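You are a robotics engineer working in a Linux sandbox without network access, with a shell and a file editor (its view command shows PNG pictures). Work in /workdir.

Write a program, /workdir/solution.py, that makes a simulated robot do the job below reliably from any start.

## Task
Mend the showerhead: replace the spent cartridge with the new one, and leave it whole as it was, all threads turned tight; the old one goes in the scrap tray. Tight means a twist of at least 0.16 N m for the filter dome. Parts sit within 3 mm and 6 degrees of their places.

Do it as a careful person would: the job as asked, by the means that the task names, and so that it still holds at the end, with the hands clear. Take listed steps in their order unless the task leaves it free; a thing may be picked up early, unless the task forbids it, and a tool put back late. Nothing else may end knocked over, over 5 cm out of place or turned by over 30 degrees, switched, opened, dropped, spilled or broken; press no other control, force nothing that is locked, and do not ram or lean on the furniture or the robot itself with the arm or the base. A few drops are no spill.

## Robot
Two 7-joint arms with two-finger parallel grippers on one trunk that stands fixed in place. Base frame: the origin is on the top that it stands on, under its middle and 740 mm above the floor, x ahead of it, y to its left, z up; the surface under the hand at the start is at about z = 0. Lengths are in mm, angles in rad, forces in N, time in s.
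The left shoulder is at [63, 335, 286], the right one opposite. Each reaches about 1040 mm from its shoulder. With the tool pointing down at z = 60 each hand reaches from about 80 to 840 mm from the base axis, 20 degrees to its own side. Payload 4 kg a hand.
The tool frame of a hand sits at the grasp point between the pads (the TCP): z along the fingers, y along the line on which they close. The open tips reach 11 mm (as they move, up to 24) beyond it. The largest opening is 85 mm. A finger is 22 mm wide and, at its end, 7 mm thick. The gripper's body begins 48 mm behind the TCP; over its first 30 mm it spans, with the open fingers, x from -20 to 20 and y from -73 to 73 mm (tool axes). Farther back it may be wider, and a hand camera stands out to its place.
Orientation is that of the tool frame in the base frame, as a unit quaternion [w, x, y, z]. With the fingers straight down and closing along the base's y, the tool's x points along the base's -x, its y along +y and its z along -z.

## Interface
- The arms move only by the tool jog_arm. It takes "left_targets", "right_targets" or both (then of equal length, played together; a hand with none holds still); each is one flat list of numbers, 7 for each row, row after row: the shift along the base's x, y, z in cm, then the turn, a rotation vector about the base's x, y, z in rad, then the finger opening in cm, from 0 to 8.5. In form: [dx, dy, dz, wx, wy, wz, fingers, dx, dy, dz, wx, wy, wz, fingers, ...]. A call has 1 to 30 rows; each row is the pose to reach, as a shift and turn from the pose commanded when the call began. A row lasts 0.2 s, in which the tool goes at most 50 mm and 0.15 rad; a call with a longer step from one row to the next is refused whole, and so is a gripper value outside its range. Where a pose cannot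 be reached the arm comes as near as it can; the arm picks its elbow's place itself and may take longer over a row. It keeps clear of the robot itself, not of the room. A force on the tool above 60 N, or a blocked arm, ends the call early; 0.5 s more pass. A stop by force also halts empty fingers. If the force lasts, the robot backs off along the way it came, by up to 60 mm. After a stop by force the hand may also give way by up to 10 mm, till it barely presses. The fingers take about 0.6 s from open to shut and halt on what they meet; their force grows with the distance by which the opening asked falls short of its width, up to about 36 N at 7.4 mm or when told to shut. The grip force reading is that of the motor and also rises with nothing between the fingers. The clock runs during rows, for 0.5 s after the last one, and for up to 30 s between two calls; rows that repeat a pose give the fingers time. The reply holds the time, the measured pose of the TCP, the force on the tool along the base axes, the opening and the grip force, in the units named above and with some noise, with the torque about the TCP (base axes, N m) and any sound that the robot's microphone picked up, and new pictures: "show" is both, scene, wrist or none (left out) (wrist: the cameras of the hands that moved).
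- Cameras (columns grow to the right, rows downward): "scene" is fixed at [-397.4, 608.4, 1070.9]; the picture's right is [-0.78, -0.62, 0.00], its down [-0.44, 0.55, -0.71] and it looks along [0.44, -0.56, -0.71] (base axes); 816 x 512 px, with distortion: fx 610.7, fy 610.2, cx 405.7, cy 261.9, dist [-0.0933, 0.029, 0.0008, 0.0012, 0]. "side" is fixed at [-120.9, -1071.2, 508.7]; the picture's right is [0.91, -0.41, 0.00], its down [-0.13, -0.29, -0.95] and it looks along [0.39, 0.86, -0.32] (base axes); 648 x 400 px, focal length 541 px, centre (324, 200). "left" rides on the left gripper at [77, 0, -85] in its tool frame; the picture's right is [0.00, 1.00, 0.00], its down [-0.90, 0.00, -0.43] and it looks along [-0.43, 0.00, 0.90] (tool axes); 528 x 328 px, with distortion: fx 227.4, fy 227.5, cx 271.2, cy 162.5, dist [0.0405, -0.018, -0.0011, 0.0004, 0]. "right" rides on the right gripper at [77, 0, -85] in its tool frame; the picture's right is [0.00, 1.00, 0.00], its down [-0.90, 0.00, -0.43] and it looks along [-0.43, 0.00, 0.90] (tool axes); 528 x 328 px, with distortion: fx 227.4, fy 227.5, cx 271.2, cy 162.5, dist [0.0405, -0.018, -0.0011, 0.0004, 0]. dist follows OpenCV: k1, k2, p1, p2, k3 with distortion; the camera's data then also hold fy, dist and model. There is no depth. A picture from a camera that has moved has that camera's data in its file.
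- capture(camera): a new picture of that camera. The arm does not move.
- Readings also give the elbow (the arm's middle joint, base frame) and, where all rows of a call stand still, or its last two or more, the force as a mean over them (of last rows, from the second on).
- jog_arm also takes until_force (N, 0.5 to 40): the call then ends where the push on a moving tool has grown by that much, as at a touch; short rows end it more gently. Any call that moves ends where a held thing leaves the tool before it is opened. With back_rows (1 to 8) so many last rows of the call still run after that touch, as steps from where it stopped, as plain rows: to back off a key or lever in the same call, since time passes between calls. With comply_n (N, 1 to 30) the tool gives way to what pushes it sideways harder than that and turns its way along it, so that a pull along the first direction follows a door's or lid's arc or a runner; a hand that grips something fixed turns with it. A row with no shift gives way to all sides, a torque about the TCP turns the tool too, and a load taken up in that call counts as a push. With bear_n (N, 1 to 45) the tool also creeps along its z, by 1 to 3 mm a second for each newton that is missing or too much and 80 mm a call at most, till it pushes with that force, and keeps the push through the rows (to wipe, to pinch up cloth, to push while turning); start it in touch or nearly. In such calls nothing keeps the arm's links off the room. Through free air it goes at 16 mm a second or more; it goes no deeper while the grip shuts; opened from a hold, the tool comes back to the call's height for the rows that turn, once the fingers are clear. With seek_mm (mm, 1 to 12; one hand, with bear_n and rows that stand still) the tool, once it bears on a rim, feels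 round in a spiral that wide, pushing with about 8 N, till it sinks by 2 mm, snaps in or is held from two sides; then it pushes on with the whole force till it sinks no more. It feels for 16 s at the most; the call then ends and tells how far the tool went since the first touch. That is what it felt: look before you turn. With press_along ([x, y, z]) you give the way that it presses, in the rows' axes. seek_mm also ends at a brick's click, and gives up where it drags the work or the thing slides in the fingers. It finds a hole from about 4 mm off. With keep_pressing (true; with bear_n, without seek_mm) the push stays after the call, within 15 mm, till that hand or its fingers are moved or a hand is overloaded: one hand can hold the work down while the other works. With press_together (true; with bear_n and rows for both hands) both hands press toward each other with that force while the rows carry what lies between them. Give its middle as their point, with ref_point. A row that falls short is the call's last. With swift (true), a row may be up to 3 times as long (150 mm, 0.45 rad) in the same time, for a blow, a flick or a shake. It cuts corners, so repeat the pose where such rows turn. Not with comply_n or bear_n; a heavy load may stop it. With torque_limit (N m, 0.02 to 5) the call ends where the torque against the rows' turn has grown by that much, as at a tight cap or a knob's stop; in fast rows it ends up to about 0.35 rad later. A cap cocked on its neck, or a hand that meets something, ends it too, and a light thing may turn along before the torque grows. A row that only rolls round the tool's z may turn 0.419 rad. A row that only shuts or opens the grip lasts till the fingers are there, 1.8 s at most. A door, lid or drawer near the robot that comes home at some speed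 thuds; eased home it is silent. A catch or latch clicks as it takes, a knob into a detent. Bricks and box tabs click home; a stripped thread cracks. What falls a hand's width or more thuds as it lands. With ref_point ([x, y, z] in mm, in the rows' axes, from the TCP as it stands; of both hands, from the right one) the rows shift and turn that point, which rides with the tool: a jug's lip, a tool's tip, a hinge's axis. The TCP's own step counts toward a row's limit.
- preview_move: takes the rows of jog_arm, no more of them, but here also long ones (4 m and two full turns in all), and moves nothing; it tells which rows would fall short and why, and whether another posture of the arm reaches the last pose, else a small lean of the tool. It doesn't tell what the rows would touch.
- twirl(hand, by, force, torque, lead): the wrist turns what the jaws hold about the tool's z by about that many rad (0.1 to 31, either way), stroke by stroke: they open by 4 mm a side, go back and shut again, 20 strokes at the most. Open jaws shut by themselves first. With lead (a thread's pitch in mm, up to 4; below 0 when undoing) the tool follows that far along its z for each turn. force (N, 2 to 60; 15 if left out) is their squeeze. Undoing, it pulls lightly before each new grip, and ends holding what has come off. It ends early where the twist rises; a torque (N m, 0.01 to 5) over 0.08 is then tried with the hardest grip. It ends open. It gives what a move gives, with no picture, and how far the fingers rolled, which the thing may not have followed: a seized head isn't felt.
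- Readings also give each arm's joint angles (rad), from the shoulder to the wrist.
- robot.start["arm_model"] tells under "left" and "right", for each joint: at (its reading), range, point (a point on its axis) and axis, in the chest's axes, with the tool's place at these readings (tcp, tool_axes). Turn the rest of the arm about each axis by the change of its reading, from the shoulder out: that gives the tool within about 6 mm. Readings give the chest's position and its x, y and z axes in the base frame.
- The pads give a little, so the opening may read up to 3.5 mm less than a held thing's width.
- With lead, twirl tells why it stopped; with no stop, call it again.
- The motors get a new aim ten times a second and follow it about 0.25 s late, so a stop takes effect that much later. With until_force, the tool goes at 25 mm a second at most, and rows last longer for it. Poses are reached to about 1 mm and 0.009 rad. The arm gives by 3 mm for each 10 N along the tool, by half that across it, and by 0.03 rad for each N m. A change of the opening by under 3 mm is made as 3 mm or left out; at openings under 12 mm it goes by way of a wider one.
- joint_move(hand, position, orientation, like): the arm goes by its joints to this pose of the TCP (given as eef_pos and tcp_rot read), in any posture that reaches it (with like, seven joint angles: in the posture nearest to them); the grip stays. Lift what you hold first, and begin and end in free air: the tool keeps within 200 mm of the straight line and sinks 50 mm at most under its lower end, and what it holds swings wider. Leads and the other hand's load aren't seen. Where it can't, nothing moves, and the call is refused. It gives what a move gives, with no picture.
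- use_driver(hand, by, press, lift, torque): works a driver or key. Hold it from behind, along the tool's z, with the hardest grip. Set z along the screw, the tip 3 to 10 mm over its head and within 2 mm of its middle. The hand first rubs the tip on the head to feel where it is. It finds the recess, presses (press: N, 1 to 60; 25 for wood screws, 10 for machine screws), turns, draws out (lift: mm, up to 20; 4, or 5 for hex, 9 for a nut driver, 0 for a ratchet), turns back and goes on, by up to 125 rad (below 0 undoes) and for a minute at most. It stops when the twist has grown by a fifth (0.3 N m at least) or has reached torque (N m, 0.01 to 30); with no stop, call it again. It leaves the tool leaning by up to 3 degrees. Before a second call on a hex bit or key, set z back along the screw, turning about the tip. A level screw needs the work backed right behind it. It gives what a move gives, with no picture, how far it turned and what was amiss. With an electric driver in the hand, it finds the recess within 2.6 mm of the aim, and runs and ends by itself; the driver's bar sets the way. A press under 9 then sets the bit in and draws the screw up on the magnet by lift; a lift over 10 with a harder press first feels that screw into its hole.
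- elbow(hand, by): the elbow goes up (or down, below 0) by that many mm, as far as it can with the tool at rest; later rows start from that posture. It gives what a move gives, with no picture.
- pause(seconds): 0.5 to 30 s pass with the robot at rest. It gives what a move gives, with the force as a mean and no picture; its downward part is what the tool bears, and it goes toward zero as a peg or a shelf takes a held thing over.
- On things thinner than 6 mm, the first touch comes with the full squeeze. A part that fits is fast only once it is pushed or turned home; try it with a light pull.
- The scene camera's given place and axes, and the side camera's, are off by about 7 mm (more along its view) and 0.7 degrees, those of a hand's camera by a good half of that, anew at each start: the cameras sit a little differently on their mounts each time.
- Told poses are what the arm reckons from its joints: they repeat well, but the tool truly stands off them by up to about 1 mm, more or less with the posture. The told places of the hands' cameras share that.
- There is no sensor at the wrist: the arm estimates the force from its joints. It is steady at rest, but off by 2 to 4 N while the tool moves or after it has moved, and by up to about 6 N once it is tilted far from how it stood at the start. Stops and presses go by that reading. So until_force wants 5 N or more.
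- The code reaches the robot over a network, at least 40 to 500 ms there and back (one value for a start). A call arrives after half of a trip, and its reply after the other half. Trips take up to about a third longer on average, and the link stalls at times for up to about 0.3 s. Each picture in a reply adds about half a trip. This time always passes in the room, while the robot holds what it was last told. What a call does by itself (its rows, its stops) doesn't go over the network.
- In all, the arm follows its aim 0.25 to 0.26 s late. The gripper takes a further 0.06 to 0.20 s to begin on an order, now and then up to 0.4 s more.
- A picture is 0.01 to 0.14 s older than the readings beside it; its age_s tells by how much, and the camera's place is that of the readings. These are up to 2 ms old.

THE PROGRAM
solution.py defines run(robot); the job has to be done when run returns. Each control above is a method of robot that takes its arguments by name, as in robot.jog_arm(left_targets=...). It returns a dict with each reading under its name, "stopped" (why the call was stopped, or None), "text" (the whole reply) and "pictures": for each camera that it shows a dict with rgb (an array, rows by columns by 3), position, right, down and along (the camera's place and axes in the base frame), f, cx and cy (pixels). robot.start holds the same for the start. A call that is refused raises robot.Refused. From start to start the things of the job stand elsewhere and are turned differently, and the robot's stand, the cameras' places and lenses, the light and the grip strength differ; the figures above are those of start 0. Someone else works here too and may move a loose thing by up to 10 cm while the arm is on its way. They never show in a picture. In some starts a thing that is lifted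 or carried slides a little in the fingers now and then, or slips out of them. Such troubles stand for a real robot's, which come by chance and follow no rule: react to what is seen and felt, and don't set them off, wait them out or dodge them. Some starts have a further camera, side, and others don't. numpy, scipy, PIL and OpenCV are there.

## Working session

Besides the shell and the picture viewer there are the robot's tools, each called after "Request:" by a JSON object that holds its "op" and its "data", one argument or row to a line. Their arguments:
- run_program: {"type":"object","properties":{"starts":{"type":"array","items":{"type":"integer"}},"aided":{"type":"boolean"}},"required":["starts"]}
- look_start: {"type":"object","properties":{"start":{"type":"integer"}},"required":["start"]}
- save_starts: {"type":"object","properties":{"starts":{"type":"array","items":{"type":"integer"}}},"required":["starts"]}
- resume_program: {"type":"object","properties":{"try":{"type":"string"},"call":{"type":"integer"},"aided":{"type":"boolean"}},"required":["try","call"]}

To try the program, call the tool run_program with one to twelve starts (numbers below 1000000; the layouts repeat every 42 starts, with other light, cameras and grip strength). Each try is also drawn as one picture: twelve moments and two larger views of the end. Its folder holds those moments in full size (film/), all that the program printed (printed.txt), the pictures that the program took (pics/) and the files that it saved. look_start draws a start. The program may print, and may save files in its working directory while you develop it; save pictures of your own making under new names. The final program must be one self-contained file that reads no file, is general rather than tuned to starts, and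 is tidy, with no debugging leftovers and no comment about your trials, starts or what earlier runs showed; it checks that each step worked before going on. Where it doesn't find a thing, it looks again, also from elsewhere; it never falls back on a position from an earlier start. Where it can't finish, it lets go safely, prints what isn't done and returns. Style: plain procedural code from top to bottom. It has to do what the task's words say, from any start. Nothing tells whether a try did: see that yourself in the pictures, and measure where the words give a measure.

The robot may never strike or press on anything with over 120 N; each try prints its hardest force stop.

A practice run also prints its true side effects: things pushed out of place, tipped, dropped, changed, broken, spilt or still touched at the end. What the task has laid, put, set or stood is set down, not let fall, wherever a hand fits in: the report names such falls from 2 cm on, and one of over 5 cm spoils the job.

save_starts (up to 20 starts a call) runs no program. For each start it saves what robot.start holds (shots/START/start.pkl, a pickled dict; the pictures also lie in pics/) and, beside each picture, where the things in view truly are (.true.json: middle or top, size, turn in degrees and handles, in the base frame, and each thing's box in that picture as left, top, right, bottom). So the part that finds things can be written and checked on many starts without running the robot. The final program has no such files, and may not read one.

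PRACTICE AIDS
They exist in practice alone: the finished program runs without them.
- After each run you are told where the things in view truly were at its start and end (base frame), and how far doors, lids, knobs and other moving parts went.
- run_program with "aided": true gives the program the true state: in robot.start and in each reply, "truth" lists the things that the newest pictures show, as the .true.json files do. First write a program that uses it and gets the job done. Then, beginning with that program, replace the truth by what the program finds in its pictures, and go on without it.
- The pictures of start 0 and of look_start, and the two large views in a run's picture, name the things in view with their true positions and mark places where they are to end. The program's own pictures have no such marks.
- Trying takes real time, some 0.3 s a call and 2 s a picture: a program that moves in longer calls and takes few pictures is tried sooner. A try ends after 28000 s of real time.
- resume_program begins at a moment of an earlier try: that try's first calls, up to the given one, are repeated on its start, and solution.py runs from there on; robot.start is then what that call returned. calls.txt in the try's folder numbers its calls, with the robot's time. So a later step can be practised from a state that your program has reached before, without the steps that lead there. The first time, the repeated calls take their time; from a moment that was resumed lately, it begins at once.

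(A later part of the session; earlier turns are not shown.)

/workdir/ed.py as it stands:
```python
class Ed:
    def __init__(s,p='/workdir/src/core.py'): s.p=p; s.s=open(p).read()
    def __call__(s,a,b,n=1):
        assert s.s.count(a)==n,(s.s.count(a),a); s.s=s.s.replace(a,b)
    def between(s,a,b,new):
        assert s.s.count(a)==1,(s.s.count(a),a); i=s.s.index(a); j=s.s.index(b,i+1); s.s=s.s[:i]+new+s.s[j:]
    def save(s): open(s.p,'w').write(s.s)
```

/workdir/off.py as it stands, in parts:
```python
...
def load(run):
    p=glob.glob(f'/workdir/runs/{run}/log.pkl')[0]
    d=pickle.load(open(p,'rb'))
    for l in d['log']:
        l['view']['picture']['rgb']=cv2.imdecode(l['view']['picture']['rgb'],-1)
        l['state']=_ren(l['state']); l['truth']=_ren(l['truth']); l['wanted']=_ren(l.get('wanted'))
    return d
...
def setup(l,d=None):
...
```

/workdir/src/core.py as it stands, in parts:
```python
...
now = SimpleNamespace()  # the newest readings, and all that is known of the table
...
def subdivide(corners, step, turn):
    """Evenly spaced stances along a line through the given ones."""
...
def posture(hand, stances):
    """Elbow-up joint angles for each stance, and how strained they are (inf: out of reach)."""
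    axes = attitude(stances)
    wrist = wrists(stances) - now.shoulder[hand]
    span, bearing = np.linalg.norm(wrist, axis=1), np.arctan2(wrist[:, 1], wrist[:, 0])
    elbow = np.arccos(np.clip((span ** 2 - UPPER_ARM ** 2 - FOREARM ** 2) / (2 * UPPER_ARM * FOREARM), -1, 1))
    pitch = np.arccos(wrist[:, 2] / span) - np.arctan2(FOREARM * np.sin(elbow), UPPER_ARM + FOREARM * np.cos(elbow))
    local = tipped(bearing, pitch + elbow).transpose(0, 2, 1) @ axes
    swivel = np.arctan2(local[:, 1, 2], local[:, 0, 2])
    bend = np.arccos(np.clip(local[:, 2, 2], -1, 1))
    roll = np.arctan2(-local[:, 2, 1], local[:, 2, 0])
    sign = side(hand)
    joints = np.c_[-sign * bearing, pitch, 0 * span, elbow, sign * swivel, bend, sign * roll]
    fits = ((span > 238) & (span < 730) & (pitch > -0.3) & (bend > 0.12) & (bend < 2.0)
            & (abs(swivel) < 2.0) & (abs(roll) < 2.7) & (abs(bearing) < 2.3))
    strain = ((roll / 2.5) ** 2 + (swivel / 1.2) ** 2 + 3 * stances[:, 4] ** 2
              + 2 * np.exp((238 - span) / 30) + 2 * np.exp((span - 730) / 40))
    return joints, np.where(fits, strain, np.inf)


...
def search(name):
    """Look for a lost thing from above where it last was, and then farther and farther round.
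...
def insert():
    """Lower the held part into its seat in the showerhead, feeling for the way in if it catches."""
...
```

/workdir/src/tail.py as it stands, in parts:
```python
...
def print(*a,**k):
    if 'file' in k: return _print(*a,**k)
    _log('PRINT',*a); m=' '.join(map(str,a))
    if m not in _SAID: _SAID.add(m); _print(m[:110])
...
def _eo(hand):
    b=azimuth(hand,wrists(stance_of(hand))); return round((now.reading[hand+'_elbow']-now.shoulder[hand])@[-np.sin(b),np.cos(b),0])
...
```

```bash
cd /workdir && cat src/tail.py && cat dev.sh && cat mkres.py && cat x_slip.py && cat ev.sh ctx.sh && ls runs | tail -30
```

```text
# ================================================================ development logging only
import pickle as _pk, time as _time, traceback as _tb
np.set_printoptions(suppress=True, precision=2, linewidth=200)
_LOG=[]; _F=None; _LIMIT=1300
_TN={'showerhead body':'body','new cartridge':NEW,'filter dome':'dome','strainer cap':'cap','spent cartridge':SPENT,'scrap tray':'tray'}
def _log(*a):
    global _F
    if _F is None: _F=open('log.txt','w')
    print(f"[{now.reading['time_s']:6.1f}]",*a,file=_F,flush=True)
_print=print; _SAID=set()
def print(*a,**k):
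    if 'file' in k: return _print(*a,**k)
    _log('PRINT',*a); m=' '.join(map(str,a))
    if m not in _SAID: _SAID.add(m); _print(m[:110])
def _copy_now():
    return _pk.loads(_pk.dumps({k:getattr(now,k,None) for k in ('places','lost','stack','held','mount','tone','worker','shoulder','opening','proud','stuck','tried','refuted','holder','askew','secured','still_to_undo','cramped')}))
def _eo(hand):
    b=azimuth(hand,wrists(stance_of(hand))); return round((now.reading[hand+'_elbow']-now.shoulder[hand])@[-np.sin(b),np.cos(b),0])
_act0=act
def act(control,**k):
    if now.reading['time_s']>_LIMIT: raise RuntimeError('dev time limit')
    try: return _act0(control,**k)
    finally:
        r=now.reading; h=k.get('hand') or ('left' if 'left_targets' in k else 'right' if 'right_targets' in k else now.worker or 'left')
        n=len(k.get(h+'_targets',[]))//7
        ex=[l for l in r['text'].split('\n') if not l.startswith(('left_','right_','time_s','chest','head pan','stopped','stops so far')) and 'joints allow' not in l]
        _log(' ',control[:4],h[0],n,{a:b for a,b in k.items() if a not in('hand','position','orientation','like') and 'targets' not in a} or '',stance_of(h),'w',r[h+'_gripper_width'],'F',r[h+'_ft_force'],'Mz',r[h+'_moment'][2],'e',_eo(h),(r['stopped'] or '')[:70],*[e[:130] for e in ex])
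def snapshot(hand):
    r=now.robot.capture(camera=hand)
    v=SimpleNamespace(hand=hand, picture=r['pictures'][hand], tool=tool_pose(hand), opening=width(hand))
    now._truth={_TN[t['name']]:t for t in r.get('truth',[]) if t['name'] in _TN}
    _LOG.append(dict(view=dict(vars(v)),truth=now._truth,state=_copy_now(),time=now.reading['time_s']))
    return v
def _errs(names):
    o=[]
    for n in names:
        p=place_of(n); t=now._truth.get(n)
        o.append(f"{n}{p.round(1).tolist()}"+(f" err{(p[:2]-t['centre'][:2]).round(1).tolist()} tilt{t['tilt']}" if t else ''))
    return ' '.join(o)
_obs0=observe
def observe(hand,wanted=None):
    t=_time.process_time(); v=_obs0(hand,wanted); _LOG[-1]['wanted']=wanted
    _log(f'OBS#{len(_LOG)-1}',hand[0],wanted,_errs(sorted(v.seen)),'lost',now.lost or '','stack',now.stack,f'{_time.process_time()-t:.1f}s')
    return v
def _trace(name,show=lambda r:r):
    f=globals()[name]
    def g(*a,**k):
        _log('>',name,*[x for x in a if isinstance(x,(str,float))]); t=_time.process_time()
        r=f(*a,**k); _log('<',name,show(r),f'{_time.process_time()-t:.1f}s'); return r
    globals()[name]=g
for _n in ('plan_move','take','insert','set_down','search','recover','unscrew','tighten','straddle','park','hold_body','plan_brace','make_room','release_body','inspect','count_askew','lose','press_home','shows_seated','shift_body','twist_after'): _trace(_n)
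_trace('fit_mount',lambda r:(r,now.mount[now.worker][:3],np.degrees(now.mount[now.worker][3:]),now.places['body']))
_trace('pad_mount'); _trace('survey',lambda r:({n:p.round(1).tolist() for n,p in now.places.items()},now.lost))
_prev0=previews_well
def previews_well(paths):
    class _R:
        Refused=now.robot.Refused
        def preview_move(self,**k):
            self.text='refused'; r=robot.preview_move(**k); self.text=r['text']; return r
    robot=now.robot; now.robot=spy=_R()
    try: r=_prev0(paths)
    finally: now.robot=robot
    if not r: _log('  preview failed',{h:p[-1].round(2).tolist() for h,p in paths.items()},spy.text[:260].replace('\n',' | '))
    return r
_run0=run
def run(robot):
    try: _run0(robot)
    except Exception: _log(_tb.format_exc()); raise
    finally:
        for l in _LOG: l['view']['picture']=dict(l['view']['picture'],rgb=cv2.imencode('.png',l['view']['picture']['rgb'])[1])
        _pk.dump(dict(log=_LOG,maps={k:getattr(now,k,None) for k in('table','open','to_unknown','to_wall','to_edge','top','visited')}),open('log.pkl','wb'))
cat src/core.py src/tail.py $1 > solution.py
# mkres.py run obsidx [extra code] -> solution.py that restores the logged state; prints the call to resume at
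from off import *
import base64, zlib, re
run,idx=sys.argv[1],int(sys.argv[2]); d=load(run); l=d['log'][idx]
st=dict(l['state'],**d['maps'])
blob=base64.b64encode(zlib.compress(pickle.dumps(st))).decode()
open('solution.py','w').write(open('src/core.py').read()+open('src/tail.py').read()+f'''
_work0=work
def work():
    global _LIMIT
    import base64, zlib
    vars(now).update(_pk.loads(zlib.decompress(base64.b64decode({blob!r}))))
    now.measured={{now.worker}}; now.tight_top=134.5; _LIMIT=now.reading['time_s']+800
    {sys.argv[3] if len(sys.argv)>3 else ''}
    _work0()
''')
print([x for x in open(f'runs/{run}/calls.txt').read().split('\n') if 'capture' in x][idx], l['time'])

# ---- development probe: let parts fall in mid-carry, as real slips do, to practise the recoveries
_LIMIT=2200
_CH={}
_act1=act
def act(control,**k):
    held=now.held
    if not _CH:
        seed=int(abs(now.robot.start['left_eef_pos'][0]*10+now.robot.start['right_eef_pos'][1]*10+now.robot.start['pictures']['left']['f']*1000))
        _CH.update(rng=np.random.default_rng(seed),left=3,hold=None)
    rng=_CH['rng']; fire=False
    if held and control=='jog_arm' and held.hand+'_targets' in k and len(k)==1:
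        if _CH['hold'] is not held:
            _CH.update(hold=held,way=0,at=(rng.uniform(22,90) if rng.random()<0.4 else rng.uniform(90,400)) if _CH['left'] and rng.random()<0.55 else 1e9)
        rows=np.array(k[held.hand+'_targets']).reshape(-1,7)
        way=_CH['way']+np.cumsum(np.linalg.norm(np.diff(np.r_[np.zeros((1,3)),rows[:,:3]],axis=0),axis=1))*10
        _CH['way']=way[-1]
        if way[-1]>_CH['at']:
            i=int(np.argmax(way>_CH['at'])); rows=np.r_[rows,rows[-1:],rows[-1:]][:i+3]; rows[i:,6]=(THINGS[held.name].girth+5)/10
            k={held.hand+'_targets':rows.ravel().tolist()}; fire=True; _CH['left']-=1
    r=_act1(control,**k)
    if fire:
        now.opening[held.hand]=THINGS[held.name].girth+5
        now.places[held.name]=resting(held.name,held_place()); now.held=None; lose(held.name)
        raise Mishap(f'CHAOS {held.name[:5]} {_CH["at"]:.0f}')
    return r
# ev.sh run from-pattern count [width]: events only
n=$(grep -n "$2" runs/$1/log.txt | head -1 | cut -d: -f1)
tail -n +$n runs/$1/log.txt | grep "PRINT\|OBS\|< plan_move\|> shift\|> search" | sed -e 's/  */ /g' -e 's/np.float64//g' -e 's/, 0.0, 0.0\]/]/g' -e 's/namespace//' -e 's/ cartridge//g' | python3 -c "
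import sys,re
w='$5'
for l in sys.stdin:
    if w and 'OBS' in l:
        m=re.search(r' '+w+r'\[[^\]]*\]( err\[[^\]]*\] tilt\d+)?',l); l=' '.join(l.split()[:5])+(m.group(0) if m else ' -')+'\n'
    print(l,end=str())" 2>/dev/null | head -$3 | cut -c1-${4:-170}
# ctx.sh run pattern before after [width]
n=$(grep -n "$2" runs/$1/log.txt | head -1 | cut -d: -f1)
sed -n "$((n-$3)),$((n+$4))p" runs/$1/log.txt | grep -v "park\|release_body\|> shows" | sed -e 's/  */ /g' -e 's/np.float64//g' -e "s/'until_force'/u/" -e 's/, 0.0, 0.0\]/]/g' -e 's/namespace//' -e 's/ cartridge//g' | cut -c1-${5:-190}
033_start218
033_start219
033_start220
033_start221
034_start222
034_start223
034_start224
034_start225
034_start226
034_start227
034_start228
034_start229
034_start230
034_start231
034_start232
034_start233
035_start228
035_start234
035_start235
035_start236
035_start237
035_start238
035_start239
035_start240
035_start241
035_start242
035_start243
035_start244
036_start228
037_start238
```

```bash
cd /workdir && grep -n "joint 1" runs/037_start238/log.txt | head -3 | cut -c1-400; grep -c "joint 1" runs/03[2457]*/log.txt | grep -v ":0"; head -5 runs/037_start238/calls.txt | cut -c1-200; ls runs/037_start238; grep -h "preview failed" runs/03[2457]*/log.txt | grep -o "joint [0-9][^|,.;]*\|would meet[^|,.;]*" | sort | uniq -c
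```

```text
96:[ 522.7]   preview failed {'left': [239.38, 51.34, 25.0, -0.52, 0.0]} left hand would fall short: row 24, 25, 26, 27, 28, 29, 30 (row 24: joint 1 at its end (1 is at the shoulder); short by 7.0 mm and 0.017 rad; another posture of the arm reaches the last pose)
100:[ 523.8]   preview failed {'left': [239.38, 51.34, 25.0, -1.05, 0.0]} left hand would fall short: row 24, 25, 26, 27, 28, 29, 30 (row 24: joint 1 at its end (1 is at the shoulder); short by 7.0 mm and 0.017 rad; another posture of the arm reaches the last pose)
104:[ 524.9]   preview failed {'left': [239.38, 51.34, 25.0, -1.57, 0.0]} left hand would fall short: row 25, 26, 27, 28, 29, 30 (row 25: joint 1 at its end (1 is at the shoulder); short by 22.0 mm and 0.105 rad; another posture of the arm reaches the last pose)
runs/037_start238/log.txt:114
1 0.1 s preview_move
2 1.0 s jog_arm
3 1.1 s preview_move
4 1.8 s jog_arm
5 3.2 s jog_arm
calls.txt
film
film.png
log.pkl
log.txt
pics
printed.txt
solution.py
     31 joint 1
     83 joint 1 at its end (1 is at the shoulder)
      3 joint 6
    497 would meet the other arm
     59 would meet the robot's body
```

```bash
cd /workdir && python3 -c "
import pickle
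s=pickle.load(open('shots/0/start.pkl','rb'))
print(s['arm_model']['left']['range']); print(s['arm_model']['right']['range']); print(s['arm_model']['left']['axis'])"; sed -n 1,100p runs/037_start238/log.txt | grep " l \|elbo\|preview" | sed -e 's/  */ /g' | cut -c1-200; grep -h "joint 1" runs/037_start238/log.txt | grep -v "at its end" | head -2 | cut -c1-400
```

```text
[[-3.05433, 3.05433], [-2.19911, 2.19911], [-3.05433, 3.05433], [0.03491, 2.53073], [-3.05433, 3.05433], [-2.04204, 2.04204], [-3.05433, 3.05433]]
[[-3.05433, 3.05433], [-2.19911, 2.19911], [-3.05433, 3.05433], [0.03491, 2.53073], [-3.05433, 3.05433], [-2.04204, 2.04204], [-3.05433, 3.05433]]
[[0.0, 0.0, -1.0], [0.5231, 0.8523, 0.0], [0.5287, -0.3245, 0.7843], [0.8018, 0.4941, -0.3361], [0.567, -0.8066, 0.1669], [0.8182, 0.5749, -0.0009], [-0.0013, 0.0002, -1.0]]
[ 442.6] jog_ l 1 [ 226.1 -188.4 136.7 -1.83 0. ] w 85.2 F [-1.3, -0.4, 2.8] Mz 0.14 e 13 
[ 442.6] OBS#0 l body body[226.9, -188.1, 31.0, 0.0, 0.0] err[0.9, 0.9] tilt0 cap[330.8, -130.8, 7.0, 0.0, 3.1] err[-0.2, 2.2] tilt180 dome[56.2, -151.2, 41.5, 0.0, 0.0] err[-2.8, -2.2] tilt0 lost sta
[ 444.7] jog_ l 3 [ 226.1 -188.3 136.6 -1.83 0. ] w 0.0 F [-1.3, -0.5, 2.8] Mz 0.14 e 13 
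[ 447.1] jog_ l 8 {'until_force': 6} [ 226.2 -188.6 118.1 -1.83 0. ] w 0.0 F [0.0, 0.0, 2.2] Mz 0.01 e 13 stopped in row 8 (left hand): the force on the tool changed by as much
[ 450.1] jog_ l 12 {'bear_n': 25} [ 226.2 -188.9 118. -1.83 0. ] w 0.0 F [-2.5, 8.2, 25.2] Mz 0.01 e 13 
[ 451.2] jog_ l 3 [ 226.8 -188.5 149.5 -1.83 0. ] w 0.0 F [-1.0, -0.7, -2.3] Mz 0.06 e 14 
[ 455.3] jog_ l 12 [ 322.7 -130.9 72.1 -3.14 0.59] w 63.6 F [-0.2, 0.7, 1.6] Mz 0.09 e -7 
[ 455.3] OBS#1 l cap cap[330.0, -133.8, 7.0, 0.0, 3.1] err[-1.0, -0.8] tilt180 lost stack ['new cartridge'] 0.2s
[ 457.6] jog_ l 7 {'until_force': 10} [ 321.9 -133. 39.5 -3.14 0.61] w 63.6 F [-1.6, 0.5, 2.8] Mz 0.11 e -16 
[ 458.9] jog_ l 3 {'until_force': 10} [ 321.7 -134.5 27.5 -3.14 0.6 ] w 63.6 F [-1.1, 0.6, 2.8] Mz 0.04 e -17 
[ 458.9] OBS#2 l None cap[331.5, -133.8, 7.0, 0.0, 3.1] err[0.5, -0.8] tilt180 lost stack ['new cartridge'] 0.1s
[ 461.1] jog_ l 3 [ 321.6 -134.5 27.7 -3.14 0.6 ] w 40.4 F [-1.1, 0.7, 3.0] Mz 0.02 e -17 
[ 462.1] jog_ l 2 [ 322.8 -134.8 49.6 -3.14 0.6 ] w 40.4 F [-1.3, 1.6, 1.3] Mz -0.05 e -11 
[ 467.4] jog_ l 20 [ 244. -325.1 78.8 -1.09 -0.63] w 40.4 F [-2.7, -1.1, 1.3] Mz 0.39 e -44 
[ 471.3] jog_ l 6 [ 281.9 -319.8 51.9 -0.52 -0.98] w 40.4 F [-2.0, 1.3, 3.3] Mz 0.26 e -70 
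[ 471.3] OBS#3 l table lost stack ['new cartridge'] 0.1s
[ 474.0] jog_ l 18 {'until_force': 6} [ 282.6 -319.5 29.1 -0.53 -0.97] w 40.0 F [-2.0, 1.4, 3.7] Mz 0.16 e -66 stopped in row 10 (left hand): the force on the tool changed by as muc
[ 475.4] jog_ l 3 [ 282.7 -319.5 29. -0.53 -0.97] w 56.0 F [-2.1, 1.5, 3.8] Mz 0.15 e -66 
[ 476.7] jog_ l 3 [ 282.4 -319.3 74.1 -0.53 -0.97] w 56.0 F [-2.2, 1.4, 2.4] Mz 0.14 e -57 
[ 478.2] jog_ l 3 [ 282.4 -319.4 74.2 -0.53 -0.97] w 84.8 F [-2.0, 0.8, 2.6] Mz 0.21 e -57 
[ 478.2] OBS#4 l cap cap[301.2, -328.4, 20.5, -0.5, 1.6] err[0.2, -0.4] tilt90 lost stack ['new cartridge'] 0.2s
[ 485.2] jog_ l 19 [332.1 428. 361. 0.35 -0.01] w 84.8 F [0.1, 1.0, 0.1] Mz -0.02 e 189 
[ 486.8] elbo l 0 {'by': 300} [332.2 428. 360.9 0.35 -0.01] w 84.8 F [-0.3, 1.4, 0.5] Mz -0.03 e 94 left hand out of reach, approached as far as the arm can: row 1
[ 513.6] elbo r 0 {'by': 300} [233.4 56.7 68.4 -0.79 -0.77] w 85.2 F [-0.9, -1.4, -1.5] Mz -0.25 e 61 right hand out of reach, approached as far as the arm can: row 1
[ 521.5] elbo r 0 {'by': 300} [ 110.7 -615.5 359.5 -1.39 -0. ] w 85.2 F [-1.2, -0.9, -0.2] Mz 0.0 e -59 right hand out of reach, approached as far as the arm can: row 1
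[ 522.7] elbo l 0 {'by': 300} [332.2 428.1 361. 0.35 -0.01] w 84.8 F [-1.1, 1.2, -0.5] Mz 0.03 e 65 left hand out of reach, approached as far as the arm can: row 1
[ 522.7] preview failed {'left': [239.38, 51.34, 25.0, -0.52, 0.0]} left hand would fall short: row 24, 25, 26, 27, 28, 29, 30 (row 24: joint 1 at its end (1 is at the shoulder); short by 7.0 mm and 0
[ 523.8] elbo l 0 {'by': 300} [332.1 428. 361. 0.35 -0.01] w 84.8 F [-1.0, 1.4, -0.5] Mz 0.04 e 65 left hand out of reach, approached as far as the arm can: row 1
[ 523.8] preview failed {'left': [239.38, 51.34, 25.0, -1.05, 0.0]} left hand would fall short: row 24, 25, 26, 27, 28, 29, 30 (row 24: joint 1 at its end (1 is at the shoulder); short by 7.0 mm and 0
```

```bash
cd /workdir && grep -n " 486.8 s\| 522.7 s\| 485.2 s" runs/037_start238/calls.txt; cat > solution.py <<'EOF'
import numpy as np
def run(robot):
    s=robot.start
    print(s['left_joint angles'], s['right_joint angles'], s['left_eef_pos'], s['left_elbow'])
    import math
    p=s['left_eef_pos']; b=math.atan2(p[1]-335,p[0]-63)
    r=robot.joint_move(hand='left',position=p,orientation=s['left_tcp_rot'],like=[-b,-0.05,0,1.74,0,1.45,0])
    print(r['text'])
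EOF
```

```text
314:314 485.2 s jog_arm
315:315 486.8 s elbow
337:337 522.7 s elbow
```

Request:
{"op": "resume_program", "data": {
  "try": "037_start238",
  "call": 315
}}

```text
start 238: the program crashed; ended at 487 s after 1 calls; force stops 0; side effects: none; picture: runs/038_start238/film.png
truly, at the start (base frame, mm): showerhead body middle [211.0, -147.0, 31.0], turned -139.0 degrees; new cartridge middle [213.0, -23.0, 33.0], turned -160.0 degrees; filter dome middle [211.0, -147.0, 94.0], turned -139.0 degrees; shower scrap top [93.0, 158.0, 4.0], turned -96.0 degrees; leaflet middle [451.0, 8.0, 133.0], turned -87.0 degrees
truly, at the end (base frame, mm): showerhead body middle [226.0, -189.0, 31.0], turned -135.0 degrees; new cartridge middle [226.0, -189.0, 61.0], turned -160.0 degrees; strainer cap middle [301.0, -328.0, 21.0], turned -119.0 degrees; filter dome middle [59.0, -149.0, 42.0], turned 129.0 degrees; spent cartridge middle [92.0, 158.0, 37.0], turned -75.0 degrees; shower scrap top [93.0, 158.0, 4.0], turned -96.0 degrees
[1.018, -0.239, 1.107, 1.768, -2.925, -1.48, 2.852] [-0.867, -0.112, 0.789, 1.765, 0.082, 1.452, -0.096] [332.4, 428.2, 360.9] [18.1, 414.8, 696.2]
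Traceback (most recent call last):
  File "solution.py", line 7, in run
    r=robot.joint_move(hand='left',position=p,orientation=s['left_tcp_rot'],like=[-b,-0.05,0,1.74,0,1.45,0])
Refused: it found no way there; nothing moved
```

```bash
cd /workdir && cat off.py | head -40; cat > t42.py <<'EOF'
from off import *
import re,glob
d=load('037_start238'); setup(d,0) if False else None
now.shoulder=d['log'][0]['state']['shoulder']
for s in ([322.8,-134.8,49.6,-3.14,0.6],[244,-325.1,78.8,-1.09,-0.63],[281.9,-319.8,51.9,-.52,-.98],[282.6,-319.5,29.1,-.53,-.97],[282.6,-319.5,74,-.53,-.97]):
    print(posture('left',np.array([s])))
p=subdivide([[282.6,-319.5,74,-.53,-.97],[332.1,428,361,.35,0]],40,.13); p[:,2]=np.maximum(p[:,2],170)
print(posture('left',p)[0].round(2))
# distribution of the planned bend over all logged stances in normal runs
out=[]
for f in sorted(glob.glob('runs/03[24]_*/log.txt')):
    run=f.split('/')[1]
    now.shoulder=load(run)['log'][0]['state']['shoulder']
    m=[]
    for l in open(f):
        g=re.search(r'jog_ ([lr]) \d+ (?:\{.*?\})? *\[(.*?)\]',l)
        if g:
            s=np.array(g.group(2).split(),float); h='left' if g.group(1)=='l' else 'right'
            j=posture(h,s[None])[0][0]; m.append((round(j[5],2),round(j[4],2),s[4]))
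    print(run,sorted(m)[:1], max(m,key=lambda x:abs(x[1])))
EOF
python3 t42.py 2>&1 | sed 's/np.float64//g'
```

```text
# offline helpers: load core as module, load logs
import sys, pickle, cv2, numpy as np, glob
from types import SimpleNamespace as NS
sys.path.insert(0,'/workdir/src')
import core as C
from core import now
np.set_printoptions(suppress=True, precision=2, linewidth=200)
def load(run):
    p=glob.glob(f'/workdir/runs/{run}/log.pkl')[0]
    d=pickle.load(open(p,'rb'))
    for l in d['log']:
        l['view']['picture']['rgb']=cv2.imdecode(l['view']['picture']['rgb'],-1)
        l['state']=_ren(l['state']); l['truth']=_ren(l['truth']); l['wanted']=_ren(l.get('wanted'))
    return d
def _ren(x):
    if isinstance(x,str): return dict(new=C.NEW,spent=C.SPENT).get(x,x)
    if isinstance(x,dict): return {_ren(k):_ren(v) for k,v in x.items()}
    if isinstance(x,(list,set,tuple)): return type(x)(_ren(v) for v in x)
    if isinstance(x,NS): return NS(**_ren(vars(x)))
    return x
def setup(l,d=None):
    vars(now).update(holder=None,askew=set(),secured=set(),cramped=[],proud={},stuck=set(),tried=[],refuted=[],parked=set(),measured=set(),still_to_undo=0,tight_top=None,**{k:np.zeros(C.GROUND.shape[:2],bool) for k in('table','open','visited')})
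    vars(now).update(pickle.loads(pickle.dumps(l['state'])))
    if d and d['maps']['table'] is not None:
        vars(now).update(d['maps'])
        if 'top' not in d['maps']:
            from scipy import ndimage
            table = ndimage.binary_opening(now.table, C.disc(1)); now.top = ndimage.distance_transform_edt(ndimage.distance_transform_edt(~table) * 5 < 80) * 5 > 75
    return NS(**l['view'])
def classes(v):
    im=np.zeros(v.clear.shape+(3,),np.float32)
    for k,c in dict(chrome=(120,120,120),white=(135,135,0),blue=(0,60,255),red=(255,0,0),brown=(150,90,0)).items(): im+=v.colour[k][...,None]*np.array(c)
    im[v.table]+=(0,50,0); im[~v.clear]=(60,0,60)
    return np.clip(im,0,255).astype(np.uint8)
def draw(v,names=None,im=None,k=1):
    im=(v.picture['rgb'] if im is None else im).copy()
    if k!=1: im=cv2.resize(im,None,fx=k,fy=k,interpolation=cv2.INTER_CUBIC)
    for n in names or C.accounted_for():
        for piece,_ in C.THINGS[n].pieces:
            px=(C.project(v.camera,C.points_of(n,C.place_of(n),piece))+.5)*k-.5
Traceback (most recent call last):
  File "/workdir/t42.py", line 6, in <module>
    print(posture('left',np.array([s])))
          ^^^^^^^
NameError: name 'posture' is not defined
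```

```bash
cd /workdir && sed -i 's/^import re,glob/import re,glob\nfrom core import posture,subdivide/' t42.py && python3 t42.py 2>&1 | sed 's/np.float64//g'
```

```text
(array([[1.38, 0.82, 0.  , 1.77, 1.02, 0.71, 0.91]]), array([1.93]))
(array([[ 1.37,  0.82,  0.  ,  1.65,  1.2 ,  0.18, -1.42]]), array([2.52]))
(array([[ 1.57,  1.05,  0.  ,  1.57,  1.68,  0.81, -2.5 ]]), array([5.85]))
(array([[ 1.57,  1.09,  0.  ,  1.56,  1.72,  0.8 , -2.54]]), array([5.92]))
(array([[ 1.57,  1.  ,  0.  ,  1.58,  1.65,  0.79, -2.44]]), array([5.68]))
[[ 1.57  0.82  0.    1.58  1.46  0.79 -2.18]
 [ 1.56  0.76  0.    1.66  1.41  0.79 -2.18]
 [ 1.54  0.7   0.    1.73  1.36  0.78 -2.17]
 [ 1.53  0.65  0.    1.81  1.31  0.76 -2.17]
 [ 1.51  0.59  0.    1.88  1.26  0.74 -2.15]
 [ 1.48  0.54  0.    1.95  1.2   0.72 -2.13]
 [ 1.45  0.48  0.    2.01  1.15  0.7  -2.11]
 [ 1.41  0.43  0.    2.08  1.09  0.68 -2.07]
 [ 1.36  0.34  0.    2.12  0.98  0.67 -1.96]
 [ 1.3   0.25  0.    2.16  0.87  0.68 -1.83]
 [ 1.23  0.17  0.    2.18  0.75  0.7  -1.68]
 [ 1.15  0.08  0.    2.2   0.63  0.73 -1.53]
 [ 1.05 -0.    0.    2.21  0.51  0.78 -1.36]
 [ 0.93 -0.07  0.    2.2   0.41  0.83 -1.19]
 [ 0.78 -0.13  0.    2.18  0.31  0.9  -1.01]
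 [ 0.62 -0.18  0.    2.16  0.22  0.97 -0.83]
 [ 0.44 -0.2   0.    2.11  0.15  1.04 -0.64]
 [ 0.26 -0.21  0.    2.06  0.09  1.12 -0.47]
 [ 0.08 -0.19  0.    2.    0.04  1.21 -0.32]
 [-0.08 -0.16  0.    1.92  0.02  1.29 -0.19]
 [-0.22 -0.11  0.    1.84  0.    1.37 -0.09]
 [-0.35 -0.05  0.    1.74  0.    1.46 -0.  ]]
032_start130 [((0.23), (-0.02), (-0.01))] ((1.36), (0.53), (0.85))
032_start131 [((0.33), (0.0), (-0.0))] ((1.09), (0.94), (0.86))
032_start163 [((0.48), (0.38), (0.3))] ((0.83), (-0.87), (0.95))
032_start170 [((0.28), (0.99), (0.3))] ((0.28), (0.99), (0.3))
032_start173 [((0.33), (0.0), (-0.0))] ((0.95), (1.19), (0.86))
032_start176 [((0.18), (1.08), (-0.3))] ((0.86), (-1.69), (0.85))
032_start177 [((0.22), (0.0), (-0.0))] ((0.82), (-0.65), (0.95))
032_start180 [((0.13), (-0.07), (-0.01))] ((1.95), (0.38), (0.85))
032_start186 [((0.25), (-0.01), (-0.01))] ((0.85), (-1.44), (0.84))
032_start191 [((0.32), (0.02), (-0.01))] ((0.48), (-0.68), (0.3))
032_start193 [((0.5), (-0.31), (-0.4))] ((1.38), (0.61), (0.86))
032_start200 [((0.63), (-0.0), (0.0))] ((0.74), (-0.6), (0.85))
034_start222 [((0.24), (0.0), (-0.0))] ((1.77), (0.49), (0.85))
034_start223 [((0.28), (0.16), (-0.3))] ((1.24), (1.23), (-1.13))
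034_start224 [((0.23), (-0.0), (-0.01))] ((0.95), (-0.8), (0.95))
034_start225 [((0.14), (-0.04), (-0.01))] ((0.84), (-1.34), (0.85))
034_start226 [((0.13), (-0.61), (0.3))] ((0.85), (-1.45), (0.85))
034_start227 [((0.13), (0.0), (0.0))] ((1.66), (0.56), (0.85))
034_start228 [((0.3), (1.09), (0.31))] ((0.95), (-1.41), (0.95))
034_start229 [((0.58), (-0.57), (-0.3))] ((0.58), (-0.57), (-0.3))
034_start230 [((0.15), (0.01), (-0.01))] ((1.03), (-1.96), (0.95))
034_start231 [((0.5), (0.0), (0.0))] ((0.92), (-0.62), (0.95))
034_start232 [((0.16), (0.42), (-0.31))] ((0.9), (-1.35), (0.95))
034_start233 [((0.33), (-0.0), (0.0))] ((0.47), (-0.69), (-0.3))
```

```bash
cd /workdir && python3 - <<'EOF'
from ed import Ed
rep=Ed()
rep("""(pitch > -0.3) & (bend > 0.12) & (bend < 2.0)
""","""(pitch > -0.3) & (bend > 0.12 + 0.2 * abs(swivel)) & (bend < 2.0)
""")
rep.save()
s=open('src/tail.py').read()
s=s.replace("'e',_eo(h),","'e',_eo(h),'FLIP' if r[h+'_joint angles'][5]<0 else '','WOUND' if abs(r[h+'_joint angles'][2])>1.6 else '',")
open('src/tail.py','w').write(s)
EOF
sh ev.sh 035_start242 CHAOS 60 170 spent
```

```text
[ 244.4] PRINT CHAOS dome 253
[ 249.9] > search dome
[ 252.7] OBS#15 r dome -
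[ 254.9] OBS#16 r body -
[ 254.9] < plan_move (hand='right', grasp=array([ 53.33, 190.33, 109. , 3.67, 0. ]), rise=45, pitch=0, goal='table') 0.4s
[ 259.8] OBS#17 r body -
[ 263.5] OBS#18 r None -
[ 274.1] PRINT CHAOS cap 77
[ 279.9] > search cap
[ 282.2] OBS#21 r cap -
[ 284.4] OBS#22 r body -
[ 306.1] < plan_move None 0.0s
[ 306.1] < plan_move None 0.1s
[ 310.6] > shift_body
[ 327.9] OBS#23 r body -
[ 332.7] OBS#24 r None -
[ 345.2] > shift_body
[ 352.7] OBS#25 r body -
[ 357.5] OBS#26 r None -
[ 370.8] > shift_body
[ 380.1] OBS#27 r body -
[ 385.7] OBS#28 r None -
[ 411.3] < plan_move (hand='right', grasp=array([182.62, 264.43, 89.27, 3.93, 0.3 ]), rise=45, pitch=0, goal='tray') 0.3s
[ 421.1] OBS#29 r body -
[ 424.9] OBS#30 r None -
[ 435.3] PRINT CHAOS spent 69
[ 451.5] > search spent
[ 454.1] OBS#31 l spent -
[ 458.1] OBS#32 l spent -
[ 461.4] OBS#33 l spent -
[ 465.7] OBS#34 l spent -
[ 470.2] OBS#35 l spent -
[ 474.5] OBS#36 l spent -
[ 477.6] OBS#37 l body -
[ 484.9] < plan_move (hand='right', grasp=array([184.8 , 271.04, 97.33, 0.52, 0. ]), rise=45, pitch=0, goal='tray') 0.3s
[ 491.8] OBS#38 r body -
[ 496.2] OBS#39 r None -
[ 501.3] PRINT the body came up with the spent
[ 508.1] OBS#41 r body -
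[ 532.8] < plan_move (hand='left', grasp=array([193.92, 269.51, 89.51, 0.79, 0.55]), rise=45, pitch=0, goal='tray') 0.6s
[ 537.6] OBS#42 l body -
[ 564.2] PRINT the hand met something on its way down to the body
[ 571.7] OBS#43 l body -
[ 580.0] PRINT the hand met something on its way down to the body
[ 587.7] OBS#44 l body -
[ 587.7] > search spent
[ 589.4] OBS#45 l spent -
[ 593.4] OBS#46 l spent -
[ 597.0] OBS#47 l spent -
[ 601.8] OBS#48 l spent -
[ 606.1] OBS#49 l spent -
[ 610.4] OBS#50 l spent -
[ 619.5] < plan_move (hand='right', grasp=array([190.74, 267.71, 97.33, 1.57, 0. ]), rise=45, pitch=0, goal='tray') 0.3s
[ 626.7] OBS#51 r body -
[ 630.4] OBS#52 r None -
[ 639.6] PRINT the body came up with the spent
[ 647.8] OBS#55 r body -
[ 665.7] < plan_move (hand='right', grasp=array([183.4 , 262.45, 89.27, 0.52, -0.3 ]), rise=45, pitch=0, goal='tray') 0.6s
[ 673.5] OBS#56 r body -
[ 677.3] OBS#57 r None -
```

```bash
cd /workdir && cat t34.py; python3 t34.py spent 035_start242:31 035_start242:38 035_start242:39 035_start242:41 035_start242:42 035_start242:43 035_start242:44 035_start242:55 2>&1 | tail; python3 - <<'EOF'
import sys; sys.path.insert(0,'/workdir')
from off import *
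d=load('035_start242')
for i in (30,31,38,39,40,41,42,43,44,51,55,56):
    l=d['log'][i]; print(i,l['time'],{k:(t['centre'],t['tilt']) for k,t in l['truth'].items() if k in ('body',C.SPENT)},l['state']['proud'],l['state']['askew'],l['state']['places']['body'][:2])
EOF
```

```text
# t34.py name run:idx ... = crops + recognition
from off import *
name=dict(new=C.NEW,spent=C.SPENT).get(sys.argv[1],sys.argv[1]); ims=[]; cache={}
for a in sys.argv[2:]:
    run,idx=a.split(':'); run=glob.glob(f'runs/*{run}')[-1][5:]
    d=cache.setdefault(run,None) or load(run); cache[run]=d; l=d['log'][int(idx)]
    v=C.develop(setup(l,d)); t=l['truth'].get(name)
    print(a,'was',now.places.get(name),'truth',t and (t['centre'],t['tilt']),'rec',C.recognise([v],name,l.get('wanted')==name),'agr',C.agreement(v,name,now.places[name],v.clear,0))
    c=C.project(v.camera,np.array(t['centre'] if t else now.places[name][:3],float)).astype(int)
    x,y=np.clip(c[0]-80,0,528-160),np.clip(c[1]-65,0,328-130)
    ims+=[draw(v,[name],k=2)[2*y:2*y+260,2*x:2*x+320],cv2.resize(classes(v)[y:y+130,x:x+160],None,fx=2,fy=2,interpolation=cv2.INTER_NEAREST)]
save('crop',ims,4)
035_start242:31 was [184.2  212.85  33.     0.     0.  ] truth ([188.0, 281.0, 84.0], 35) rec (np.float64(0.44695562263423416), array([169.5 , 316.75,  33.  ,   0.  ,   0.  ])) agr 0.0
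035_start242:38 was [184.2  212.85  33.     0.     0.  ] truth ([188.0, 281.0, 84.0], 35) rec (0, array([176.5, 256.5,  33. ,   0. ,   0. ])) agr -0.11818235740065575
035_start242:39 was [184.2  212.85  33.     0.     0.  ] truth ([188.0, 281.0, 84.0], 35) rec (np.float64(0.010724929937748151), array([134., 273.,  33.,   0.,   0.])) agr -0.15863225422799587
035_start242:41 was [186.19 267.71  72.33   0.     0.  ] truth ([196.0, 272.0, 86.0], 26) rec (0, array([169.5, 282. ,  33. ,   0. ,   0. ])) agr 0.25926607847213745
035_start242:42 was [186.19 267.71  72.33   0.     0.  ] truth ([196.0, 271.0, 86.0], 26) rec (0, array([183.5, 240.5,  33. ,   0. ,   0. ])) agr 0.2875420153141022
035_start242:43 was [186.19 267.71  72.33   0.     0.  ] truth ([196.0, 271.0, 86.0], 26) rec (np.float64(0.24725981558313814), array([103.5 , 220.5 ,  20.5 ,  -1.35,   1.57])) agr 0.5595518499612808
035_start242:44 was [186.19 267.71  72.33   0.     0.  ] truth ([196.0, 271.0, 86.0], 26) rec (np.float64(0.094762514028992), array([126.5, 258. ,  33. ,   0. ,   0. ])) agr 0.5000547021627426
035_start242:55 was [188.18 263.58  72.33   0.     0.  ] truth ([187.0, 273.0, 86.0], 19) rec (0, array([325., 371.,  33.,   0.,   0.])) agr 0.38500529527664185
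30 424.9 {'body': ([185.0, 267.0, 31.0], 0), 'spent cartridge': ([185.0, 267.0, 61.0], 0)} {'spent cartridge': 0} set() [185.54 267.36]
31 454.1 {'body': ([186.0, 268.0, 31.0], 0), 'spent cartridge': ([188.0, 281.0, 84.0], 35)} {} set() [185.54 267.36]
38 491.8 {'body': ([186.0, 268.0, 31.0], 0), 'spent cartridge': ([188.0, 281.0, 84.0], 35)} {'spent cartridge': 11.333333333333334} {'spent cartridge'} [184.8  271.04]
39 496.2 {'body': ([186.0, 268.0, 31.0], 0), 'spent cartridge': ([188.0, 281.0, 84.0], 35)} {'spent cartridge': 11.333333333333334} {'spent cartridge'} [186.17 267.52]
40 499.7 {'body': ([189.0, 263.0, 31.0], 0), 'spent cartridge': ([196.0, 270.0, 86.0], 22)} {} set() [186.19 267.71]
41 508.1 {'body': ([188.0, 264.0, 31.0], 0), 'spent cartridge': ([196.0, 272.0, 86.0], 26)} {} set() [186.19 267.71]
42 537.6 {'body': ([188.0, 264.0, 31.0], 0), 'spent cartridge': ([196.0, 271.0, 86.0], 26)} {'spent cartridge': 0} set() [188.75 264.34]
43 571.7 {'body': ([188.0, 263.0, 31.0], 0), 'spent cartridge': ([196.0, 271.0, 86.0], 26)} {'spent cartridge': 24} set() [188.75 264.34]
44 587.7 {'body': ([188.0, 263.0, 31.0], 0), 'spent cartridge': ([196.0, 271.0, 86.0], 26)} {'spent cartridge': 16} set() [185.   261.97]
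51 626.7 {'body': ([188.0, 263.0, 31.0], 0), 'spent cartridge': ([196.0, 271.0, 86.0], 26)} {'spent cartridge': 11.333333333333334} {'spent cartridge'} [190.74 267.71]
55 647.8 {'body': ([187.0, 264.0, 31.0], 0), 'spent cartridge': ([187.0, 273.0, 86.0], 19)} {} set() [188.18 263.58]
56 673.5 {'body': ([187.0, 265.0, 31.0], 0), 'spent cartridge': ([186.0, 273.0, 86.0], 19)} {'spent cartridge': 0} set() [186.98 264.51]
```

```bash
cd /workdir && sh ctx.sh 035_start242 "the body came up" 12 62 170
```

```text
[ 484.9] < plan_move (hand='right', grasp=array([184.8 , 271.04, 97.33, 0.52, 0. ]), rise=45, pitch=0, goal='tray') 0.3s
[ 484.9] > take spent
[ 490.7] jog_ r 20 [196. 218.8 169.4 0.46 -0. ] w 85.3 F [1.2, 1.5, 1.3] Mz 0.21 e 7 
[ 491.8] jog_ r 2 [184.5 271.7 143.6 0.53 0. ] w 85.3 F [1.3, 3.7, 0.4] Mz 0.11 e 3 
[ 491.8] OBS#38 r body body[186.2, 267.5, 31.0] err[0.2, -0.5] tilt0 new[251.3, 327.1, 33.0] err[2.3, 0.1] tilt0 lost stack ['spent'] 0.1s
[ 495.0] jog_ r 7 {u: 10} [186.5 267.3 108.7 0.53 -0. ] w 85.3 F [0.3, 3.5, 2.2] Mz 0.31 e 9 
[ 496.2] jog_ r 3 {u: 10} [185.8 268.2 96.9 0.53 0.01] w 85.3 F [0.1, 2.8, 1.2] Mz 0.22 e 7 
[ 496.2] OBS#39 r None body[186.2, 267.7, 31.0] err[0.2, -0.3] tilt0 new[251.0, 327.3, 33.0] err[2.0, 0.3] tilt0 lost stack ['spent'] 0.1s
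[ 498.5] jog_ r 3 [185.6 270.1 103.9 0.52 -0.01] w 48.1 F [-0.7, 3.0, 7.2] Mz 0.04 e 8 
[ 499.7] jog_ r 3 [187.7 265.9 109.7 0.52 -0. ] w 41.6 F [1.4, -0.6, 1.3] Mz -0.01 e 8 
[ 501.3] jog_ r 5 {u: 6} [187.4 265.9 109.7 0.52 -0. ] w 41.6 F [2.3, 1.9, -0.3] Mz -0.01 e 8 stopped in row 3 (right hand): the force on the tool changed by as muc
[ 501.3] PRINT the body came up with the spent
[ 501.3] > recover
[ 503.4] paus r 0 {'seconds': 1.5} [187.1 266.7 110. 0.53 -0. ] w 41.6 F [1.6, 1.6, -1.4] Mz -0.07 e 7 
[ 504.9] jog_ r 3 [186.9 267.4 111. 0.53 0. ] w 62.1 F [1.7, 3.4, -0.2] Mz 0.06 e 7 
[ 506.5] jog_ r 3 [186.6 267.8 199.8 0.53 -0. ] w 62.1 F [1.1, 3.1, -0.1] Mz 0.11 e 5 
[ 506.5] < recover None 0.0s
[ 506.5] > inspect
[ 508.1] jog_ r 1 [186.7 267.3 209.7 0.53 0. ] w 85.3 F [0.8, 2.0, 0.3] Mz 0.02 e 5 
[ 508.1] OBS#41 r body body[188.7, 264.3, 31.0] err[0.7, 0.3] tilt0 dome[182.1, 131.5, 41.5] err[0.1, -0.5] tilt0 new[251.3, 327.3, 33.0] err[2.3, 0.3] tilt0 tray[157.2, 
[ 508.1] < shows_seated True 0.1s
[ 508.1] < inspect None 0.3s
[ 508.1] > hold_body spent tray
[ 508.1] > plan_brace spent tray
[ 513.6] jog_ r 17 [ 332.6 -428.3 359.6 -0.35 0. ] w 85.3 F [-0.3, 3.9, 1.3] Mz 0.06 e -52 
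[ 513.6] preview failed {'left': [183.3, 258.9, 51.76, -2.36, 0.85], 'right': [191.67, 267.27, 89.27, 0.79, 0.3]} right hand would fall short: row 29 (row 29: the arm wou
[ 516.2] jog_ l 1 [ 10.4 615.9 360.2 1.74 0. ] w 85.3 F [0.9, 0.8, 2.5] Mz 0.03 e 51 
[ 516.2] < plan_brace (cost=(16.328200407013693), hand='right', stance=array([183.3 , 258.9 , 51.76, 3.93, 0.85]), rise=(75.23517275467893), pull=array([193.92, 269.51, 8
[ 522.8] jog_ r 20 [284.6 18.2 221.9 2.18 0.5 ] w 78.0 F [3.0, 3.4, 0.8] Mz -0.3 e 41 
[ 526.4] jog_ r 14 [183.3 258.4 126.5 3.93 0.85] w 78.0 F [1.1, 1.2, 1.2] Mz 0.29 e 67 
[ 529.7] jog_ r 13 {u: 10} [183. 259.5 64.3 3.93 0.85] w 78.0 F [-0.5, 2.9, 1.0] Mz -0.09 e 40 
[ 531.1] jog_ r 3 {u: 10} [182.9 258.7 52.3 3.93 0.85] w 78.0 F [-1.2, 2.6, 2.3] Mz 0.0 e 33 
[ 532.8] jog_ r 3 [183.1 258.7 52.5 3.93 0.85] w 55.6 F [-1.9, 3.9, 1.4] Mz 0.06 e 35 
[ 532.8] < hold_body True 2.1s
[ 532.8] > plan_move spent tray
[ 532.8] < plan_move (hand='left', grasp=array([193.92, 269.51, 89.51, 0.79, 0.55]), rise=45, pitch=0, goal='tray') 0.6s
[ 532.8] > take spent
[ 537.6] jog_ l 15 [193.5 269.4 133.7 0.79 0.55] w 63.2 F [0.9, 2.5, 3.2] Mz 0.2 e 7 
[ 537.6] OBS#42 l body body[188.7, 264.3, 31.0] err[0.7, 0.3] tilt0 lost stack ['spent'] 0.1s
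[ 537.6] < shows_seated True 0.1s
[ 537.6] < take False 0.3s
[ 539.7] jog_ r 3 [183.4 259. 52.4 3.93 0.85] w 78.3 F [1.0, 3.7, 2.3] Mz -0.05 e 36 
[ 543.0] jog_ l 11 [ 8.9 615.2 359.9 1.74 0. ] w 63.2 F [1.9, 0.6, 1.3] Mz 0.06 e 41 
[ 545.4] jog_ r 4 [182.3 258.8 168.9 3.93 0.85] w 78.3 F [-0.3, 2.7, 1.2] Mz -0.05 e 30 
[ 545.4] > hold_body spent tray
[ 545.4] > plan_brace spent tray
[ 550.6] jog_ r 20 [271.5 -87.9 281.6 1.41 0.35] w 78.3 F [-0.1, 3.6, -0.2] Mz 0.15 e 32 
[ 554.1] jog_ r 14 [ 332.1 -429.1 360.3 -0.35 0. ] w 78.3 F [1.2, 3.4, -0.1] Mz 0.09 e -49 
[ 554.1] < plan_brace (cost=(8.153547270233705), hand='left', stance=array([192.6 , 271.01, 51.76, 1.05, 0.85]), rise=(99.23517275467893), pull=array([186.68, 260.76, 109
[ 558.5] jog_ l 15 [192.8 270.8 150.9 1.05 0.85] w 78.3 F [-0.2, 3.2, 4.2] Mz 0.14 e -14 
[ 562.8] jog_ l 18 {u: 10} [192.5 271.7 63.9 1.05 0.85] w 78.3 F [0.3, 1.6, 4.6] Mz 0.1 e -11 
[ 564.2] jog_ l 3 {u: 10} [192.6 271.4 58.4 1.05 0.85] w 78.3 F [0.1, 2.0, 6.2] Mz 0.18 e -13 stopped in row 3 (left hand): the force on the tool changed by as much
[ 564.2] PRINT the hand met something on its way down to the body
[ 564.2] > recover
[ 566.4] paus r 0 {'seconds': 1.5} [ 332.3 -429.2 360.2 -0.35 -0. ] w 78.3 F [1.3, 3.3, 0.3] Mz -0.01 e -48 
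[ 567.9] jog_ l 3 [192.7 271.5 58.4 1.05 0.85] w 85.3 F [-0.2, 2.1, 4.8] Mz 0.19 e -13 
```

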